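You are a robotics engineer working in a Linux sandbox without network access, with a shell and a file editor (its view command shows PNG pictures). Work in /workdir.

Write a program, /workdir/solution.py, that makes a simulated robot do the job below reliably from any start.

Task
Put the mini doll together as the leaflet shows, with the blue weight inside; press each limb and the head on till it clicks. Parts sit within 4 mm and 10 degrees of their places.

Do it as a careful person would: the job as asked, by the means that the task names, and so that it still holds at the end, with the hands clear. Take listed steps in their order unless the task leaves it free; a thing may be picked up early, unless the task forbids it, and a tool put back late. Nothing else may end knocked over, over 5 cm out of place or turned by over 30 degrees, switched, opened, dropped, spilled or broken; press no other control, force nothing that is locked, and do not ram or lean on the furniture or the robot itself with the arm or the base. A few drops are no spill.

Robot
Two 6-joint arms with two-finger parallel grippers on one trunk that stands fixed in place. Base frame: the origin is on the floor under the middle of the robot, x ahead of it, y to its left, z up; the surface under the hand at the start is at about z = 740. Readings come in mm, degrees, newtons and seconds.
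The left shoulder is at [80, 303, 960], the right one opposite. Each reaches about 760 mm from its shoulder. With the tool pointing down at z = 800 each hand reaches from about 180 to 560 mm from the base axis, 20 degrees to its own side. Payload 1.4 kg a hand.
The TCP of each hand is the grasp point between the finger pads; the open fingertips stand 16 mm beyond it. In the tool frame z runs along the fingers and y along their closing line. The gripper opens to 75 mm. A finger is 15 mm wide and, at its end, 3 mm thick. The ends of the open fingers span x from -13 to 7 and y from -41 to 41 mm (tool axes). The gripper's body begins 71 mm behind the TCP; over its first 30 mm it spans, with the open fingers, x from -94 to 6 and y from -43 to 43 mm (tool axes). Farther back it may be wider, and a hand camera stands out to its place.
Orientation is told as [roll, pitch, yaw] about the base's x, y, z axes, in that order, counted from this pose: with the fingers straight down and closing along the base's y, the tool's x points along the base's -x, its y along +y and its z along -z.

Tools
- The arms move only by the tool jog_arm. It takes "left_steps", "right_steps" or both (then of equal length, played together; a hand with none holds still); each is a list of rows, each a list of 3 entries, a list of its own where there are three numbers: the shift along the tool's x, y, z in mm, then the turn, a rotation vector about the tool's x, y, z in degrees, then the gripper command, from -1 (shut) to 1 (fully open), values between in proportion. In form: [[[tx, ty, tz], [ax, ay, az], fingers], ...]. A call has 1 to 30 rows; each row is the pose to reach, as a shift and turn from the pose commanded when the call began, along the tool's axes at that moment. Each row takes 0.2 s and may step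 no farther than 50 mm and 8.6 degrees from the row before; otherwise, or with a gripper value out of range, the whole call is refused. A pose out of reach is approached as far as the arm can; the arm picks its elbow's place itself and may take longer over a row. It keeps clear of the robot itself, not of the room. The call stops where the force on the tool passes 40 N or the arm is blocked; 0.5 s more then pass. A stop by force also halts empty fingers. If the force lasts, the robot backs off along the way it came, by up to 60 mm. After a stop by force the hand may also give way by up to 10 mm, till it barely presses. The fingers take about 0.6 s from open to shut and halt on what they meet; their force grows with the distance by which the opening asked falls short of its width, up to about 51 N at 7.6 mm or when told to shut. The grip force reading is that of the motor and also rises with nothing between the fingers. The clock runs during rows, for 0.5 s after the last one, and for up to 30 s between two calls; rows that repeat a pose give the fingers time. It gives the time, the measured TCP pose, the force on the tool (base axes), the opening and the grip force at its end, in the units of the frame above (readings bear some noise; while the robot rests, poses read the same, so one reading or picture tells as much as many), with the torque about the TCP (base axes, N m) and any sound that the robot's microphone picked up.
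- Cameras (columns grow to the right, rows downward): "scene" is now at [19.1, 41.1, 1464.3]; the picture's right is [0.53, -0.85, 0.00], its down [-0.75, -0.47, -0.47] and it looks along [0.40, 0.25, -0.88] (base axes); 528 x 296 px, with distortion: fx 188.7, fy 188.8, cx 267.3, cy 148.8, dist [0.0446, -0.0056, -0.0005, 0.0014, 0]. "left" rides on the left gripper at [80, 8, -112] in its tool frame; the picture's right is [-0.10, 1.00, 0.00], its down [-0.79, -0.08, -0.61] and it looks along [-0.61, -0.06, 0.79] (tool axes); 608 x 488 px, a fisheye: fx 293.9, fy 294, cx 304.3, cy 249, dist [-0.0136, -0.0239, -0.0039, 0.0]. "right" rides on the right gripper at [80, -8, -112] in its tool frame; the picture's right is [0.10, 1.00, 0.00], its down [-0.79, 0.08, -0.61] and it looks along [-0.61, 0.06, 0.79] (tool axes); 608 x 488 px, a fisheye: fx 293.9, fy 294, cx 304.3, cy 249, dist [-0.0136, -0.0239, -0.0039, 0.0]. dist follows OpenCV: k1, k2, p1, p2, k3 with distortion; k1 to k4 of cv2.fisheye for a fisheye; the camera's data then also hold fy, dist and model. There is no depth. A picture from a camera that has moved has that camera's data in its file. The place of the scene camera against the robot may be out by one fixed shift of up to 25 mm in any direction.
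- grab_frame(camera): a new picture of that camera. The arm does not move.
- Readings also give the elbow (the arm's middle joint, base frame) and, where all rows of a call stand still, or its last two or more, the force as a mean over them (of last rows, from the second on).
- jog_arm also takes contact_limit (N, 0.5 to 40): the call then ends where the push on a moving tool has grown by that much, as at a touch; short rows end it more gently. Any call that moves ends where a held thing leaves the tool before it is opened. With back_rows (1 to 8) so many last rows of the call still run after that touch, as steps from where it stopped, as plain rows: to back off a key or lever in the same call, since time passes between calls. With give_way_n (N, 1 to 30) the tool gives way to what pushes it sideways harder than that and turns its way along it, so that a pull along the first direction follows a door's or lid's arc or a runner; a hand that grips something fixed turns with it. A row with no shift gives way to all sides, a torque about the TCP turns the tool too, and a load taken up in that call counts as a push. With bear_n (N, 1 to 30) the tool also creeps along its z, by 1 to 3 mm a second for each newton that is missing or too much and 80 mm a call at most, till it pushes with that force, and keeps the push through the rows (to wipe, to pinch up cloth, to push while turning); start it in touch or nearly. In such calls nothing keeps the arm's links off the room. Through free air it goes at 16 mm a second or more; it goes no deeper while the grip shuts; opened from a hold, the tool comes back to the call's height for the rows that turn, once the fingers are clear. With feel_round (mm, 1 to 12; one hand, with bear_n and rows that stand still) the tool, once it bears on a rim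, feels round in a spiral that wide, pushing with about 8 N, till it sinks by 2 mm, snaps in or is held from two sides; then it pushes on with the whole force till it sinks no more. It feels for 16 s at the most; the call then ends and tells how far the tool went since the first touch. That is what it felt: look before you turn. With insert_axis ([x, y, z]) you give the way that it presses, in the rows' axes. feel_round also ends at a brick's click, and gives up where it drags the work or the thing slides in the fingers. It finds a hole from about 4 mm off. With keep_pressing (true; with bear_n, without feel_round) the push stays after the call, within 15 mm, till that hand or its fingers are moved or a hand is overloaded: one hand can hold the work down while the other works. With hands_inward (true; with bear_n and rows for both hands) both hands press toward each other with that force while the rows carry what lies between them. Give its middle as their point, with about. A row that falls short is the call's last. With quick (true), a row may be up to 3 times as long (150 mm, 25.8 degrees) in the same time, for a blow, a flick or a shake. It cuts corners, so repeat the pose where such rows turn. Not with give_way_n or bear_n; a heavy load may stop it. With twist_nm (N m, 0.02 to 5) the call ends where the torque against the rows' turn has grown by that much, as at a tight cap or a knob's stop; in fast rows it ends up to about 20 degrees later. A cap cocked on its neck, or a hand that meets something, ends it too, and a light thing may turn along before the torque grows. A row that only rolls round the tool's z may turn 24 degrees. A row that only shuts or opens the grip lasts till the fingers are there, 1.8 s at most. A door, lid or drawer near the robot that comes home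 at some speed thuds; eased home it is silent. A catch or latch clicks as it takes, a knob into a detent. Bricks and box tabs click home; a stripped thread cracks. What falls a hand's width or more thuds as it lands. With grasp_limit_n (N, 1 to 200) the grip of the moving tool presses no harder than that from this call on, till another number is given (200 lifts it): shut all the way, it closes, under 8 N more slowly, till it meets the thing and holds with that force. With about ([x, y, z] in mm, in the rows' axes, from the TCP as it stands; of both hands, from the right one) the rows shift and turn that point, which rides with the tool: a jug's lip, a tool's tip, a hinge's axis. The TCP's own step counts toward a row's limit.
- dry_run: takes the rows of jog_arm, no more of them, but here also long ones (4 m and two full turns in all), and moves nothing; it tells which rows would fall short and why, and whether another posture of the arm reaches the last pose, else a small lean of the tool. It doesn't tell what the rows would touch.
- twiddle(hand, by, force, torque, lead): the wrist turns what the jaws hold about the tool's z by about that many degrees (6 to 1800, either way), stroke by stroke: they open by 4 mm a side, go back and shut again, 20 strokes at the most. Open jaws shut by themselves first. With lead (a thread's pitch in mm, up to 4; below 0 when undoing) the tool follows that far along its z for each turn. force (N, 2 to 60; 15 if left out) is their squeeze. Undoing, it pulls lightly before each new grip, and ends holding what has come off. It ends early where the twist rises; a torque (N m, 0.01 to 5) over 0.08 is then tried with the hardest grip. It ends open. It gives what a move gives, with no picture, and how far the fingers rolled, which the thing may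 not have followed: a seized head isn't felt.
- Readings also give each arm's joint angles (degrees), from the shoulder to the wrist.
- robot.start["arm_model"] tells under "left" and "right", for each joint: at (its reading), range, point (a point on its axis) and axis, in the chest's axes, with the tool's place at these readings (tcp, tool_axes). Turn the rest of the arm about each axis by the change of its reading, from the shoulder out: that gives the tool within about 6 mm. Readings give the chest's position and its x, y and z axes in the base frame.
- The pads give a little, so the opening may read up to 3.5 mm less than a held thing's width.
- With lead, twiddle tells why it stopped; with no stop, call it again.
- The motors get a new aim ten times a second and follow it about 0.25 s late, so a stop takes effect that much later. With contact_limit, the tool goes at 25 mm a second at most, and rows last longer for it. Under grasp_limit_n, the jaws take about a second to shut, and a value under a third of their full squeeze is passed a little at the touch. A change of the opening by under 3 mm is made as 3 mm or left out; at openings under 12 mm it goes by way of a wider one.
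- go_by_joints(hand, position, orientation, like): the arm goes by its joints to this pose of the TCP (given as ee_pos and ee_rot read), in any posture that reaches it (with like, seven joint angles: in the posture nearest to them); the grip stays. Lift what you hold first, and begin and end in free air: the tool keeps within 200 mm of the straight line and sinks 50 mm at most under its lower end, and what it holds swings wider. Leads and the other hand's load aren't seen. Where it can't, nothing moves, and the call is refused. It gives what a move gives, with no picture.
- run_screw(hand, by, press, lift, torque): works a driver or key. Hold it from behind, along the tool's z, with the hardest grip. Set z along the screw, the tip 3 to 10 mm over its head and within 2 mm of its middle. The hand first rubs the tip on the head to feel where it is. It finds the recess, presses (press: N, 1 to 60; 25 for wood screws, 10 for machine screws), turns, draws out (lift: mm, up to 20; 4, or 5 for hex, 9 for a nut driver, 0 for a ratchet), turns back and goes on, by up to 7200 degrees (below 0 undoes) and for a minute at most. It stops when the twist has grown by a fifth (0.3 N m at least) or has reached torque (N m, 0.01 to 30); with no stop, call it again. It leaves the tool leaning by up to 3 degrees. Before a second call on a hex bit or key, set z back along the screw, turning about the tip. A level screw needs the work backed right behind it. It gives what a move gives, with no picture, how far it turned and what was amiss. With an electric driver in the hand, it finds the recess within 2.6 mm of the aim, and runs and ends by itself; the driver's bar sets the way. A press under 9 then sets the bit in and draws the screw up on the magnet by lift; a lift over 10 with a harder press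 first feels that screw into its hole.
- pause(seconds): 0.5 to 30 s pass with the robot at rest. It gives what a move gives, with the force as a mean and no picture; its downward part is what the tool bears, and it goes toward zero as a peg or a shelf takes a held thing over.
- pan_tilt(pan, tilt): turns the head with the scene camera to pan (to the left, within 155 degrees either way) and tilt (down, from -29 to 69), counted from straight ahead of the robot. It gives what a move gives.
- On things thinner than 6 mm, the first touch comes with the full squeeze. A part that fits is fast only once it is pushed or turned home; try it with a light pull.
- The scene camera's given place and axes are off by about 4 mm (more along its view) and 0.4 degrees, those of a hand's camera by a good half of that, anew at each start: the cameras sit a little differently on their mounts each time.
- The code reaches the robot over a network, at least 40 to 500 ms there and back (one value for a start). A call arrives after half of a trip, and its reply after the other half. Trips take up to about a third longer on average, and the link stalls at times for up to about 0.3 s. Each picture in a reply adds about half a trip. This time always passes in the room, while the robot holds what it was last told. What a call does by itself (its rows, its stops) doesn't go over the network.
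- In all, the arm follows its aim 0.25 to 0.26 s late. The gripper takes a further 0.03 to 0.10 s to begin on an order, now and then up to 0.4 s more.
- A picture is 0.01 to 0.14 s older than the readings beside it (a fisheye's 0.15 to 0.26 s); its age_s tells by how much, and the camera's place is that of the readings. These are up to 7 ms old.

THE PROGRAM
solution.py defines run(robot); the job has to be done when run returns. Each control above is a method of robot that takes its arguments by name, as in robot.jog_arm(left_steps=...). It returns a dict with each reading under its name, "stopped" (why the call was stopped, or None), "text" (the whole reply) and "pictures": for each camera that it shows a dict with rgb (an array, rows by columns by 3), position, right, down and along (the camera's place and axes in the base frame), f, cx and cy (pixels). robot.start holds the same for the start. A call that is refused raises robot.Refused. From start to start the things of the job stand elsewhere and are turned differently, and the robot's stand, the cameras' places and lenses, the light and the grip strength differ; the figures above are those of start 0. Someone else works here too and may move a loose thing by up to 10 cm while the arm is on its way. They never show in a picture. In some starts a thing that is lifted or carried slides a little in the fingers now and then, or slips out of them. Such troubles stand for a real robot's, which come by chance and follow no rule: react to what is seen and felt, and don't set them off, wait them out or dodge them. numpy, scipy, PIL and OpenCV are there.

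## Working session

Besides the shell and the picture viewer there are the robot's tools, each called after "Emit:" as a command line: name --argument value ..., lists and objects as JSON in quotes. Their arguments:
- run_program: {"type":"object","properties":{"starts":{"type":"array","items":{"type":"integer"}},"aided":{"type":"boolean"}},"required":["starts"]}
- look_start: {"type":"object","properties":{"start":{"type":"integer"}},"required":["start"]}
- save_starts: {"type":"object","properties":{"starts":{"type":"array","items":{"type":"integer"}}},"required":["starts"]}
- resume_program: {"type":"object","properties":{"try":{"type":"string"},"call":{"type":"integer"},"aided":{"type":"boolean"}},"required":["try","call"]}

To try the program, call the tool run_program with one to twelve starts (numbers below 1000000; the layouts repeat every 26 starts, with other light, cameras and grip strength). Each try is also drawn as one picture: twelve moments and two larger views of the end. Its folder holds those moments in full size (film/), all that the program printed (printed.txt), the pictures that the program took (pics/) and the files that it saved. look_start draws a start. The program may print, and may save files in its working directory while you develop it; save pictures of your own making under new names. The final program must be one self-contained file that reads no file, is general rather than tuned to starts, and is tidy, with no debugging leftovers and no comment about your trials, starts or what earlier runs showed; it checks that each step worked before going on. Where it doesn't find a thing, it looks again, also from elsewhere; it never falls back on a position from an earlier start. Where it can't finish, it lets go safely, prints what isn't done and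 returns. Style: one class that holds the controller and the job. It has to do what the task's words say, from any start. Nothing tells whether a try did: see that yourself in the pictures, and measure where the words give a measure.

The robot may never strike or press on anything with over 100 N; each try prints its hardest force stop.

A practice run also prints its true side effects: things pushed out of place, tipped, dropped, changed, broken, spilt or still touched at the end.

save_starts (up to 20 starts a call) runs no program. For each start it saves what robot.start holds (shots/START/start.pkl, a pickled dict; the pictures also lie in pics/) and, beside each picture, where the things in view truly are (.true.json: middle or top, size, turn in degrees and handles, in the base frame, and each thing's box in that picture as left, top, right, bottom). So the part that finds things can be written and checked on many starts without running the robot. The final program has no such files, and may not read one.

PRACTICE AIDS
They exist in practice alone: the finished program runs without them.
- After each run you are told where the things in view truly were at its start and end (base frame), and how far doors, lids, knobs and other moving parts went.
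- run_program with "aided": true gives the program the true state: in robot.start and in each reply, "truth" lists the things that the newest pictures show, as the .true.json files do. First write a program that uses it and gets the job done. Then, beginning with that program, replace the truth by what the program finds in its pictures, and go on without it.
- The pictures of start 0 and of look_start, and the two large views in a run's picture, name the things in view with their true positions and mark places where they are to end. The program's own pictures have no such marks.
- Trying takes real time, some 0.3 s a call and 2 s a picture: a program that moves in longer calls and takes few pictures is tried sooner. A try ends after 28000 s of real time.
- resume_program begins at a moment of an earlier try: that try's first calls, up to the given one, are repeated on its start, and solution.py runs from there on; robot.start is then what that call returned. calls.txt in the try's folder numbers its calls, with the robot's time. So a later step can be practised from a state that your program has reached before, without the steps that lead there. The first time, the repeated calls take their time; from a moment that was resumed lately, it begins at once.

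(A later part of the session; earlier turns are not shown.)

```bash
cd /workdir; wc -l src/*.py; cat src/n_skills.py
```

```text
   219 src/a_geometry.py
   210 src/b_models.py
   303 src/c_vision.py
   174 src/d_plan.py
    37 src/e12.py
    74 src/e9.py
   520 src/k_core.py
   220 src/l_room.py
   290 src/m_plan.py
   257 src/n_skills.py
    93 src/o_run.py
   119 src/x_dev.py
    13 src/x_e.py
    16 src/x_s.py
     3 src/z_blob.py
  2548 total

    # --------------------------------------------------------------- handling

    def find_in_place(self, hand, part):
        """Looks at a part that is about to be touched, which must not have gone far."""
        before = self.where(part)
        if not self.look(hand, part):
            self.slacken(hand, 4)
            if not self.look(hand, part, any_way=True):
                if part.pose is not None:
                    self.forget(part)
                raise Setback("the %s is not where it was" % part.kind)
        change = twist_of(inverse(before) @ self.where(part))
        if norm(change[:3]) > 40 or norm(change[3:]) > 25:
            raise Setback("the %s has moved" % part.kind)

    def gentle(self, part):
        """The squeeze with which a part is carried; it is harder for one that has to be set right."""
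        return 3 if part is self.soother else min(5 + 2 * len(self.family(part)), 16) * (1 + part.awry)

    def grip(self, hand, part, grasp, squeeze):
        """Comes down on a part, looking on the way, and shuts the fingers on it."""
        hand.asked = HOLDS[part.kind][0]
        self.travel(hand, raised(self.where(part) @ grasp, HOVER))
        for heights, step in (((HOVER, 40), 12), ((40, 14), 8), ((14, 0), 4)):
            self.find_in_place(hand, part)
            goal = self.where(part) @ grasp
            if self.spare(hand, goal, hand.asked, self.family(part)) < 0:
                raise Setback("no room to take the %s" % part.kind)
            self.check(hand, self.slide(hand, *raised(goal, np.array(heights)), step=step))
        self.look(hand, part)
        self.settle(hand, self.where(part) @ grasp)
        self.check(hand, self.set_grip(hand, 0, squeeze))
        if hand.opening < 3:
            raise Setback("the fingers missed the %s" % part.kind)
        self.put_in_fingers(hand, part)

    def inspect(self, hand, part):
        """Finds how a part sits in the fingers, in which it may have slid; tells whether it shows."""
        for mm, degrees in ((1, 3), (4, 12), (7, 30)):
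            self.loosen(part, mm, degrees)
            if self.look(hand, part):
                return True
            self.check(hand, True)
        return False

    def pick(self, hand, part, grasp):
        self.park(self.other(hand))
        if part.parent is hand:
            return
        part.awry = not lies_as_usual(part.kind, self.where(part))
        self.grip(hand, part, grasp, self.gentle(part))
        self.hand_over(part, hand)
        self.inspect(hand, part)
        self.check(hand, self.slide(hand, raised(self.where(hand), 30), step=8))

    def release(self, hand, part):
        """Opens the fingers round a part, which settles as they do, and looks at it."""
        self.set_grip(hand, HOLDS[part.kind][0])
        self.slacken(hand, 1)
        self.loosen(self.root(part), 1, 2)
        self.look(hand, part)

    def withdraw(self, hand, back=0):
        """Backs off by so much and rises clear."""
        clear, hand.way_out = self.where(hand) @ shift(0, 0, -back), None
        self.slide(hand, clear, raised(clear, HOVER - back), step=8)

    def put_down(self, hand, part, station):
        """Sets the held part down till it bears on the table."""
        def goal(height):
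            return raised(station @ inverse(part.pose), height)

        self.travel(hand, goal(30))
        for height, step in ((16, 8), (7, 5)):
            self.inspect(hand, part)
            if self.spare(hand, goal(0), hand.opening, self.family(part)) < 0:
                raise Setback("no room to set the %s down" % part.kind)
            self.check(hand, self.slide(hand, goal(height), step=step))
        self.settle(hand, goal(6))
        self.check(hand, self.slide(hand, goal(-6), step=3, learn=False))
        self.play([(hand, np.array([hand.q + hand.bias] * 3))])
        self.hand_over(part, None)
        self.loosen(part, 1.5, 4)
        self.put_on_table(part)
        self.release(hand, part)
        self.withdraw(hand)
        if lies_as_usual(part.kind, station) and not part.awry:
            self.loosen(part, 1, 2)
            self.find_in_place(hand, part)
        elif part.pose is not None:
            self.forget(part)

    # ------------------------------------------------------------- assembling

    def aimed(self, plan, gap, aside=0):
        """Tool pose at which the held part is so far out of its seat."""
        return self.where(self.torso) @ shift(plan.job.out * gap + aside) @ plan.seat @ inverse(plan.part.pose)

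    def offset(self, plan):
        """How far the part is out of its seat and how far aside, in the torso's frame, and by how much it is turned."""
        pose = inverse(self.where(self.torso)) @ self.where(plan.part)
        away, turned = pose[:3, 3] - plan.seat[:3, 3], norm(twist_of(inverse(plan.seat) @ pose)[3:])
        return away @ plan.job.out, away - plan.job.out * (away @ plan.job.out), turned

    def check_grasp(self, plan, allowance):
        """The part has to sit in the fingers so that the hand can bring it home."""
        hand, part, job = plan.hand, plan.part, plan.job
        lane = np.array([self.aimed(plan, gap) for gap in (RELEASE * (part is self.weight), job.entry + RUN_UP)])
        if min(self.spare(hand, lane, hand.opening, [part]), tilt_of(lane[0]) - job.tilts[0] + 6) + allowance < 0:
            part.firm = False
            raise Setback("the %s has slid in the fingers" % part.kind)

    def watch(self, plan, touched=0.0):
        """The cameras look at the part and the doll, which may have given way where they were touched."""
        for doubt in (touched, touched + 1.5, touched + 4):
            self.loosen(plan.part, 0.1 + doubt, 0.3 + 2.5 * doubt)
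            self.loosen(self.torso, 0.1 + doubt, 0.3 + 2 * doubt)
            seen = {}
            for hand in plan.watchers:
                self.slacken(hand, 0.15 + min(touched, 0.5))
                self.look(hand, self.torso, plan.part)
                seen[hand] = {part for part in self.parts if part.fit and part.fit.good}
            self.check(plan.hand, True)
            together = doubt > touched or plan.holder or plan.part is self.soother
            if (set.union(*seen.values()) if together else seen[plan.watchers[0]]) >= {self.torso, plan.part}:
                return
        raise Setback("lost sight of the %s or of the doll" % plan.part.kind)

    def observe(self, plan):
        """The other hand lends its camera, from the side."""
        helper, job = self.other(plan.hand), plan.job
        lane = [self.where(plan.hand), self.aimed(plan, job.entry), raised(self.aimed(plan, 0), HOVER)]
        lane = self.body(plan.hand, np.array(lane), plan.hand.opening)
        points = apply(self.where(self.torso), plan.seat[:3, 3] + np.outer(job.entry + np.array([0, -20, 50]), job.out))
        sight = points[0] - (self.aimed(plan, job.entry) @ plan.hand.mount)[:3, 3]
        tool = self.viewpoint(helper, points, 160, 70 if job.out[2] else 55, lane.reshape(-1, 4), sight)[1]
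        if tool is not None:
            self.travel(helper, tool)
            plan.watchers.insert(0, helper)

    def hold(self, plan):
        """The other hand takes the torso and holds it down."""
        helper, site, job = self.other(plan.hand), self.where(self.torso), plan.job
        cost, blocked = self.assess(helper, site @ job.holds, OPEN, self.family(self.torso), [plan.part])
        apart = ball_gaps(self.body(helper, site @ job.holds, OPEN),
                          self.body(plan.hand, self.aimed(plan, 0), plan.hand.opening)).min(1)
        cost += self.bother(blocked) * 10 + 2 * np.clip(1 - apart / 30, 0, 2) ** 2 + 25 * job.holds[:, 1, 1] ** 2
        if cost.min() > 10:
            raise Setback("no room to hold the torso")
        self.grip(helper, self.torso, shift(job.out) @ job.holds[cost.argmin()], FIRM)
        plan.holder, plan.watchers = helper, [helper, plan.hand]
        self.put_on_table(self.torso)
        self.watch(plan, 0.7)

    def engage(self, plan):
        """Strokes towards the seat, each aimed by how the last one missed, till the part has entered."""
        hand, entry, aim = plan.hand, plan.job.entry, np.zeros(3)
        magnet = plan.part is self.soother
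        for attempt in range(16):
            self.check_grasp(plan, 3)
            self.check(hand, self.slide(hand, self.aimed(plan, entry + 12, aim), step=4))
            self.check(hand, self.slide(hand, self.aimed(plan, entry + 3, aim), step=1.5, learn=False))
            self.watch(plan)
            gap, aside, _ = self.offset(plan)
            if norm(aside) < (2 if magnet else 0.8) + min(0.15 * attempt, 0.9) and not self.clicked:
                depth = 1.5 + 0.2 * attempt if magnet else 6
                self.check(hand, self.slide(hand, self.aimed(plan, entry - depth, aim), step=1.2, learn=False))
                if not self.clicked:
                    self.watch(plan, 0.5)
                    gap, aside, _ = self.offset(plan)
            if self.clicked or (gap < 1 and norm(aside) < 2.3 if magnet else gap < entry - 2.5):
                return
            aim -= aside * max(1 / (attempt + 1.5), 0.3)
        raise Setback("the %s won't enter" % plan.part.kind)

    def pulse(self, plan, force, lean):
        """One push on the part, with the holder pushing back. Leaning keeps the hands' bodies apart."""
        site = self.where(self.torso)
        push, point = -force * site[:3, :3] @ plan.job.out, apply(site, plan.seat[:3, 3])
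        leads = [(plan.hand, self.strain(plan.hand, push, point))]
        if plan.holder:
            leads.append((plan.holder, self.strain(plan.holder, -0.7 * push, point)
                          + self.strain(plan.holder, -0.4 * force * UP, site[:3, 3])))
        shares, plans = np.r_[np.linspace(0, 1, 8), 1, 1, np.linspace(1, 0, 7)], []
        for hand, lead in leads:
            tools = forward(hand.name, backward(hand.name, hand.command) + lead * shares[:, None])
            plans.append((hand, backward(hand.name, tools @ turn(1, -lean * shares))))
        return self.play(plans)

    def press(self, plan):
        """Pushes harder and harder till the part clicks, and enters it anew where it has come askew."""
        force, lean = 8, 0
        for _ in range(12):
            gap, aside, turned = self.offset(plan)
            if not self.clicked and (gap > plan.job.entry - 2 or norm(aside) > 2 or turned > 4):
                self.check(plan.hand, self.slide(plan.hand, self.aimed(plan, gap, aside), step=1.5, learn=False))
                self.engage(plan)
            done = self.clicked or self.pulse(plan, force, lean)
            if self.clicked:
                return
            force, lean = (min(force + 3, 28), lean) if done else (force, min(lean + 6, 18))
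            self.watch(plan, 0.7)
        raise Setback("the %s doesn't click" % plan.part.kind)

    def seated(self, plan):
        """Whether the picture just taken, or one from elsewhere, shows the part at its place."""
        for slope in (None, 50, 25, 65, 40):
            if slope:
                self.loosen(self.torso, 1, 2)
                self.visit(apply(self.where(plan.part), plan.part.model.middle)[None], 170, slope, self.torso, plan.part)
            if self.torso.pose is None:
                return False
            if plan.part.fit and plan.part.fit.good:
                gap, aside, turned = self.offset(plan)
                if np.hypot(gap, norm(aside)) < 4 and turned < 10:
                    return True
        return False

    def assemble(self, plan):
        """Takes the part, brings it to its seat, makes it fast and lets go."""
        hand, part, job = plan.hand, plan.part, plan.job
        plan.holder, plan.watchers, part.firm = None, [hand], True
        self.pick(hand, part, plan.grasp)
        self.travel(hand, raised(self.aimed(plan, job.entry + RUN_UP), 50 - 35 * job.out[2]))
        shows = self.inspect(hand, part)
        self.find_in_place(hand, self.torso)
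        self.check_grasp(plan, 0 if shows else -np.inf)
        self.check(hand, self.slide(hand, raised(self.aimed(plan, job.entry + RUN_UP), 12 - 12 * job.out[2]), step=8))
        self.observe(plan)
        self.watch(plan, 2)
        hand.way_out, self.clicked = self.where(self.torso)[:3, :3] @ job.out * (job.entry + 20), False
        self.engage(plan)
        if part is self.weight:
            self.slide(hand, self.aimed(plan, RELEASE), step=4, learn=False)
        elif part is not self.soother and not self.clicked:
            self.check(hand, self.set_grip(hand, 0))
            self.watch(plan, 0.5)
            if job.holds is not None:
                self.hold(plan)
            self.press(plan)
        self.assume(part, self.torso, plan.seat, 1, 3)
        self.release(hand, part)
        seen = part.fit.good
        self.withdraw(hand, 25 if part is self.soother else 0)
        self.look(hand, self.torso, part)
        if plan.holder:
            self.park(hand)
            self.release(plan.holder, self.torso)
            self.withdraw(plan.holder)
        if not (seen or self.seated(plan)):
            self.forget(part)
            raise Setback("the %s is not at its place" % part.kind)
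        self.jobs.remove(job)
        self.done.append(plan)
        for other in self.parts:
            other.moves = 0
```

```bash
cd /workdir; cat src/o_run.py; cat src/a_geometry.py
```

```text
    # ---------------------------------------------------------- the whole job

    def recover(self):
        """After a setback: draws a part back from its seat, lets go of whatever is not carried, and rises."""
        self.rest()
        for hand in sorted(self.hands, key=lambda h: not self.held(h)):
            if self.held(hand) and hand.opening < 3:
                self.forget(self.held(hand))
            if hand.asked == 0 and not self.held(hand):
                self.play([(hand, np.linspace(backward(hand.name, hand.command), hand.q, 5))])
                self.set_grip(hand, hand.wide)
            if hand.way_out is not None:
                self.slide(hand, shift(hand.way_out) @ self.where(hand), step=4)
            if self.held(hand):
                self.set_grip(hand, 0, self.gentle(self.held(hand)))
            if self.where(hand)[2, 3] < TABLE + 2 * HOVER:
                self.withdraw(hand)
            if hand.adrift:
                self.anchor(hand, np.clip(hand.q, JOINT_LOW + 2, JOINT_HIGH - 2))
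            hand.way_out = None
        if self.torso.pose is not None and not self.torso.parent:
            self.loosen(self.torso, 2, 4)

    def review(self):
        """Looks whether all that shows on the doll is still at its place; what isn't is to be done again."""
        for plan in self.done[::-1]:
            hidden = plan.part is self.weight and self.head.parent is self.torso
            if not (hidden or self.seated(plan)):
                if self.torso.pose is None:
                    return
                self.done.remove(plan)
                self.jobs = sorted(self.jobs + [plan.job], key=lambda job: job.rank)
                self.forget(plan.part)
        self.shaken = False

    def step(self):
        """Does the next thing that is to be done."""
        if not self.shots:
            self.survey()
        elif self.missing():
            if not self.search(*self.missing()):
                self.setbacks += 4
                raise Setback("not found: " + ", ".join(part.kind for part in self.missing()))
        elif self.unsure():
            self.confirm(self.unsure()[0])
        elif self.shaken and self.where(self.torso)[2, 2] > 0.95 and not self.carried():
            self.review()
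        else:
            plan = self.prepare()
            if plan:
                self.assemble(plan)
                self.setbacks, self.shaken = 0, not self.jobs

    def let_go(self, part):
        """Lowers a held part where it is, as far as there is room, and opens the fingers."""
        hand = part.parent
        tools = raised(self.where(hand), -np.arange(0, 300, 3))
        free = np.cumprod(self.clearance(hand, self.joints_for(hand, tools)) > -1).sum()
        self.slide(hand, tools[max(free - 1, 0)], step=4, learn=False)
        self.set_grip(hand, hand.wide)
        self.forget(part)
        self.withdraw(hand)

    def finish(self):
        """Sets down what is still held and takes both hands clear."""
        for attempt in range(5):
            try:
                if self.carried():
                    (self.restage if attempt < 3 else self.let_go)(self.carried())
                if not self.carried():
                    for hand in sorted(self.hands, key=lambda h: -self.where(h)[2, 3]):
                        self.park(hand)
                    return
            except (Setback, self.robot.Refused):
                self.recover()

    def run(self):
        for _ in range(120):
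            if self.setbacks > 14 or not (self.jobs or self.shaken):
                break
            try:
                self.step()
            except (Setback, self.robot.Refused) as setback:
                print("Setback:", setback)
                self.setbacks += 1
                self.recover()
        self.finish()
        print("Not fitted: " + ", ".join(job.kind for job in self.jobs) if self.jobs else "The doll is put together.")


def run(robot):
    DollMaker(robot).run()
"""Puts the mini doll together: weight, legs, arms, head and soother.

Millimetres, degrees and newtons throughout. A pose is a 4 x 4 matrix, a twist
is a shift followed by a rotation vector.
"""
from types import SimpleNamespace

import cv2
import numpy as np
from scipy import ndimage
from scipy.interpolate import PchipInterpolator
from scipy.spatial import ConvexHull

RAD = np.pi / 180
TABLE = 740.0
UP = np.array([0.0, 0.0, 1.0])


class Record(SimpleNamespace):
    """Plain data that equals only itself."""
    __eq__, __ne__, __hash__ = object.__eq__, object.__ne__, object.__hash__


# ------------------------------------------------------------------ geometry

def norm(v):
    return np.linalg.norm(v, axis=-1)


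def unit(v):
    return np.asarray(v, float) / (norm(v)[..., None] + 1e-12)


def wrap(angle):
    return (angle + 180) % 360 - 180


def azimuth(v):
    return np.arctan2(v[..., 1], v[..., 0]) / RAD


def turn(axis, angle):
    """Pose(s) of a rotation about the x (0), y (1) or z (2) axis."""
    angle = np.asarray(angle, float) * RAD
    i, j = (axis + 1) % 3, (axis + 2) % 3
    m = np.zeros(angle.shape + (4, 4))
    m[..., axis, axis] = m[..., 3, 3] = 1
    m[..., i, i] = m[..., j, j] = np.cos(angle)
    m[..., j, i] = np.sin(angle)
    m[..., i, j] = -np.sin(angle)
    return m


def shift(*p):
    """Pose(s) of a shift, given as one vector or as x, y, z."""
    p = np.asarray(p[0], float) if len(p) == 1 else np.stack(np.broadcast_arrays(*p), -1)
    m = np.zeros(p.shape[:-1] + (4, 4)) + np.eye(4)
    m[..., :3, 3] = p
    return m


def raised(m, height):
    return shift(0, 0, height) @ m


def inverse(m):
    return np.linalg.inv(m)


def apply(m, p):
    return np.asarray(p, float) @ np.swapaxes(m[..., :3, :3], -1, -2) + (
        m[..., None, :3, 3] if np.ndim(p) > 1 else m[..., :3, 3])


def moved_balls(m, balls):
    """Balls, as rows of x, y, z and radius, at the pose(s) m."""
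    centres = apply(m, balls[..., :3])
    return np.concatenate([centres, np.broadcast_to(balls[..., 3:], centres.shape[:-1] + (1,))], -1)


def pose_of(twist):
    m = shift(twist[:3])
    m[:3, :3] = cv2.Rodrigues(np.asarray(twist[3:], float) * RAD)[0]
    return m


def twist_of(m):
    return np.r_[m[:3, 3], cv2.Rodrigues(m[:3, :3].copy())[0].ravel() / RAD]


def about(centre, twist):
    """Pose that shifts a point and turns about it."""
    return shift(centre) @ pose_of(twist) @ shift(-np.asarray(centre))


def twist_about(centre, m):
    return twist_of(shift(-np.asarray(centre)) @ m @ shift(centre))


def adjoint(m):
    """Takes twists from the frame m to the frame in which m is given."""
    a = np.zeros((6, 6))
    a[:3, :3] = a[3:, 3:] = m[:3, :3]
    a[:3, 3:] = np.cross(m[:3, 3], m[:3, :3].T).T * RAD
    return a


def between(a, b, n):
    """n poses on the straight way from a to b, ending at b."""
    step = twist_of(inverse(a) @ b)
    return np.array([a @ pose_of(step * k / n) for k in range(1, n + 1)])


# ------------------------------------------------------------------ the arms

SIDE = {"left": 1, "right": -1}
OTHER = {"left": "right", "right": "left"}
DOWN = np.diag([-1.0, 1.0, -1.0, 1.0])
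JOINT_LOW = np.array([-148, -88, 33, -88, 2, -118.0])
JOINT_HIGH = np.array([173, 118, 175, 88, 178, 118.0])
STIFFNESS = np.array([80, 80, 80, 10, 10, 10.0]) * RAD     # N m per degree
DEAD_BAND = np.array([0.25, 0.5, 0.45, 0.35, 0.42, 0.33])     # lag of a joint by friction
WRIST_TO_TCP = np.array([44, 0, 166.3])
LEVER = np.array([4.19, 0, -0.3])     # the readings make up by so many mm for a degree of error in the wrist's pitch
OPEN = 75.0
FINGERS, HAND = 44, 69                                     # so many balls cover the fingers, and the whole hand
STAND = np.array([[-300, -428, 800], [165, 428, 872.0]])   # the plate that carries the arms


def tool_pose(point, tilt, heading):
    """Fingers down, tilted towards the heading, closing level across it."""
    return shift(point) @ turn(2, heading) @ turn(1, -np.asarray(tilt)) @ DOWN


def links(hand, q):
    """Frames of the six joints and of the tool."""
    s, q = SIDE[hand], np.moveaxis(np.asarray(q, float), -1, 0)
    frames = [shift(60, 300 * s, 960) @ turn(2, -s * q[0])]
    for step in (shift(20, 0, 0) @ turn(1, q[1]), shift(0, 0, 264) @ turn(1, q[2] - 90),
                 shift(245, 0, 60) @ turn(1, q[3] - 90),
                 shift(0, 0, -74) @ turn(0, s * (q[4] - 90)), turn(2, s * q[5]),
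                 DOWN @ shift(WRIST_TO_TCP)):
        frames.append(frames[-1] @ step)
    return frames


def forward(hand, q):
    return links(hand, q)[-1]


def joint_twists(hand, q):
    """Twist about the base's origin of a degree of each joint, as columns."""
    s = SIDE[hand]
    frames = links(hand, q)
    axes = np.array([f[:3, i] * sign for f, i, sign in
                     zip(frames, (2, 1, 1, 1, 0, 2), (-s, 1, 1, 1, s, s))])
    points = np.array([f[:3, 3] for f in frames[:6]])
    return np.hstack([np.cross(points, axes) * RAD, axes]).T


def backward(hand, tool):
    """Joint angles for the tool pose(s); out of reach, the elbow comes out below its limit."""
    s = SIDE[hand]
    wrist = apply(tool, -WRIST_TO_TCP) - [60, 300 * s, 960]
    swing = azimuth(wrist)
    r = turn(2, -swing) @ tool @ DOWN
    pitch = np.arctan2(r[..., 0, 2], r[..., 2, 2])
    x = np.hypot(wrist[..., 0], wrist[..., 1]) + 74 * np.sin(pitch) - 20
    z = wrist[..., 2] + 74 * np.cos(pitch)
    upper, lower = 264, np.hypot(245, 60)
    bend = np.arccos(np.clip((x * x + z * z - upper ** 2 - lower ** 2) / (2 * upper * lower), -1, 1))
    q2 = (np.arctan2(x, z) - np.arctan2(lower * np.sin(bend), upper + lower * np.cos(bend))) / RAD
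    q3 = (bend + np.arctan2(60, 245)) / RAD
    return np.stack([-s * swing, q2, q3, wrap(pitch / RAD - q2 - q3 + 180),
                     90 - s * np.arcsin(np.clip(r[..., 1, 2], -1, 1)) / RAD,
                     s * np.arctan2(r[..., 1, 0], r[..., 1, 1]) / RAD], -1)


def joint_drift(hand, q, way):
    """Change of the joints that would shift the tool by way, if all stayed linear."""
    q = np.clip(q, (-170, -90, 24, -120, 15, -170), (175, 130, 180, 120, 165, 170))
    return 100 * (backward(hand, shift(way / 100) @ forward(hand, q)) - q)


def joint_margin(q):
    return np.minimum(q - JOINT_LOW, JOINT_HIGH - q).min(-1)


def hand_balls(opening):
    """Balls (x, y, z, radius) in the tool frame that cover the hand; the fingers come first."""
    finger = [(4, 1.5, 12.5, 3.6), (3, 2, 7, 4.2), (-2, 2, 7, 4.2), (2.5, 2.5, 0, 4.8), (-6, 2.5, 0, 5.5),
              (2, 3, -9, 5.5), (-6, 3, -9, 6), (-14, 3, -9, 6), (1, 4.5, -20, 7), (-11, 4.5, -20, 7.5),
              (-22, 4, -20, 7), (-1, 7, -33, 9), (-17, 7, -33, 10), (-33, 6, -33, 9), (-3, 11, -50, 12),
              (-24, 11, -50, 13), (-46, 9, -48, 11), (-66, 9, -56, 10), (-86, 9, -62, 10),
              (-4, 11, -65, 11), (-26, 11, -65, 12), (-48, 11, -65, 12)]
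    balls = [(x, s * (y + opening / 2), z, r) for s in (1, -1) for x, y, z, r in finger]
    balls += [(x, y, -80, 16) for x in (-8, -32, -56, -80) for y in (-32, -11, 11, 32)]
    balls += [(-44, 0, z, 33) for z in (-105, -135, -165)] + [(-85, 0, -103, 24)]
    balls += [(83, 0, -116, 22), (58, 0, -122, 11), (38, 0, -124, 11), (16, 0, -126, 12), (-4, 0, -128, 12)]
    return np.array(balls, float)


def arm_balls(hand, q):
    """Balls that cover the upper arm and the forearm."""
    joints = np.stack([frame[..., :3, 3] for frame in links(hand, q)[1:5]], -2)
    blend = np.array([np.interp(np.r_[0:2.01:0.25, 3], range(4), row) for row in np.eye(4)]).T
    centres = blend @ joints
    return np.concatenate([centres, np.full(centres.shape[:-1] + (1,), 42.0)], -1)


def hand_hulls(opening):
    """Planes of the convex pieces of the hand that can hide things, in the tool frame."""
    pieces = [[(x, y, z) for x in (-94, 8) for y in (-50, 50) for z in (-57, -95)],
              [(x, y, z) for x in (-80, -12) for y in (-32, 32) for z in (-95, -230)],
              [(x, y, z) for x in (-20, 72) for y in (-10, 10) for z in (-115, -135)]]
    edge = [(8.5, 17.5, 4), (-2, 17.5, 4), (8.5, -10, 9), (8.5, -57, 25), (-68, -57, 22)]
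    for s in (1, -1):
        pieces.append([(x, s * (opening / 2 + y), z) for x, z, thick in edge for y in (-1, thick)])
    return [ConvexHull(p).equations for p in pieces]
```

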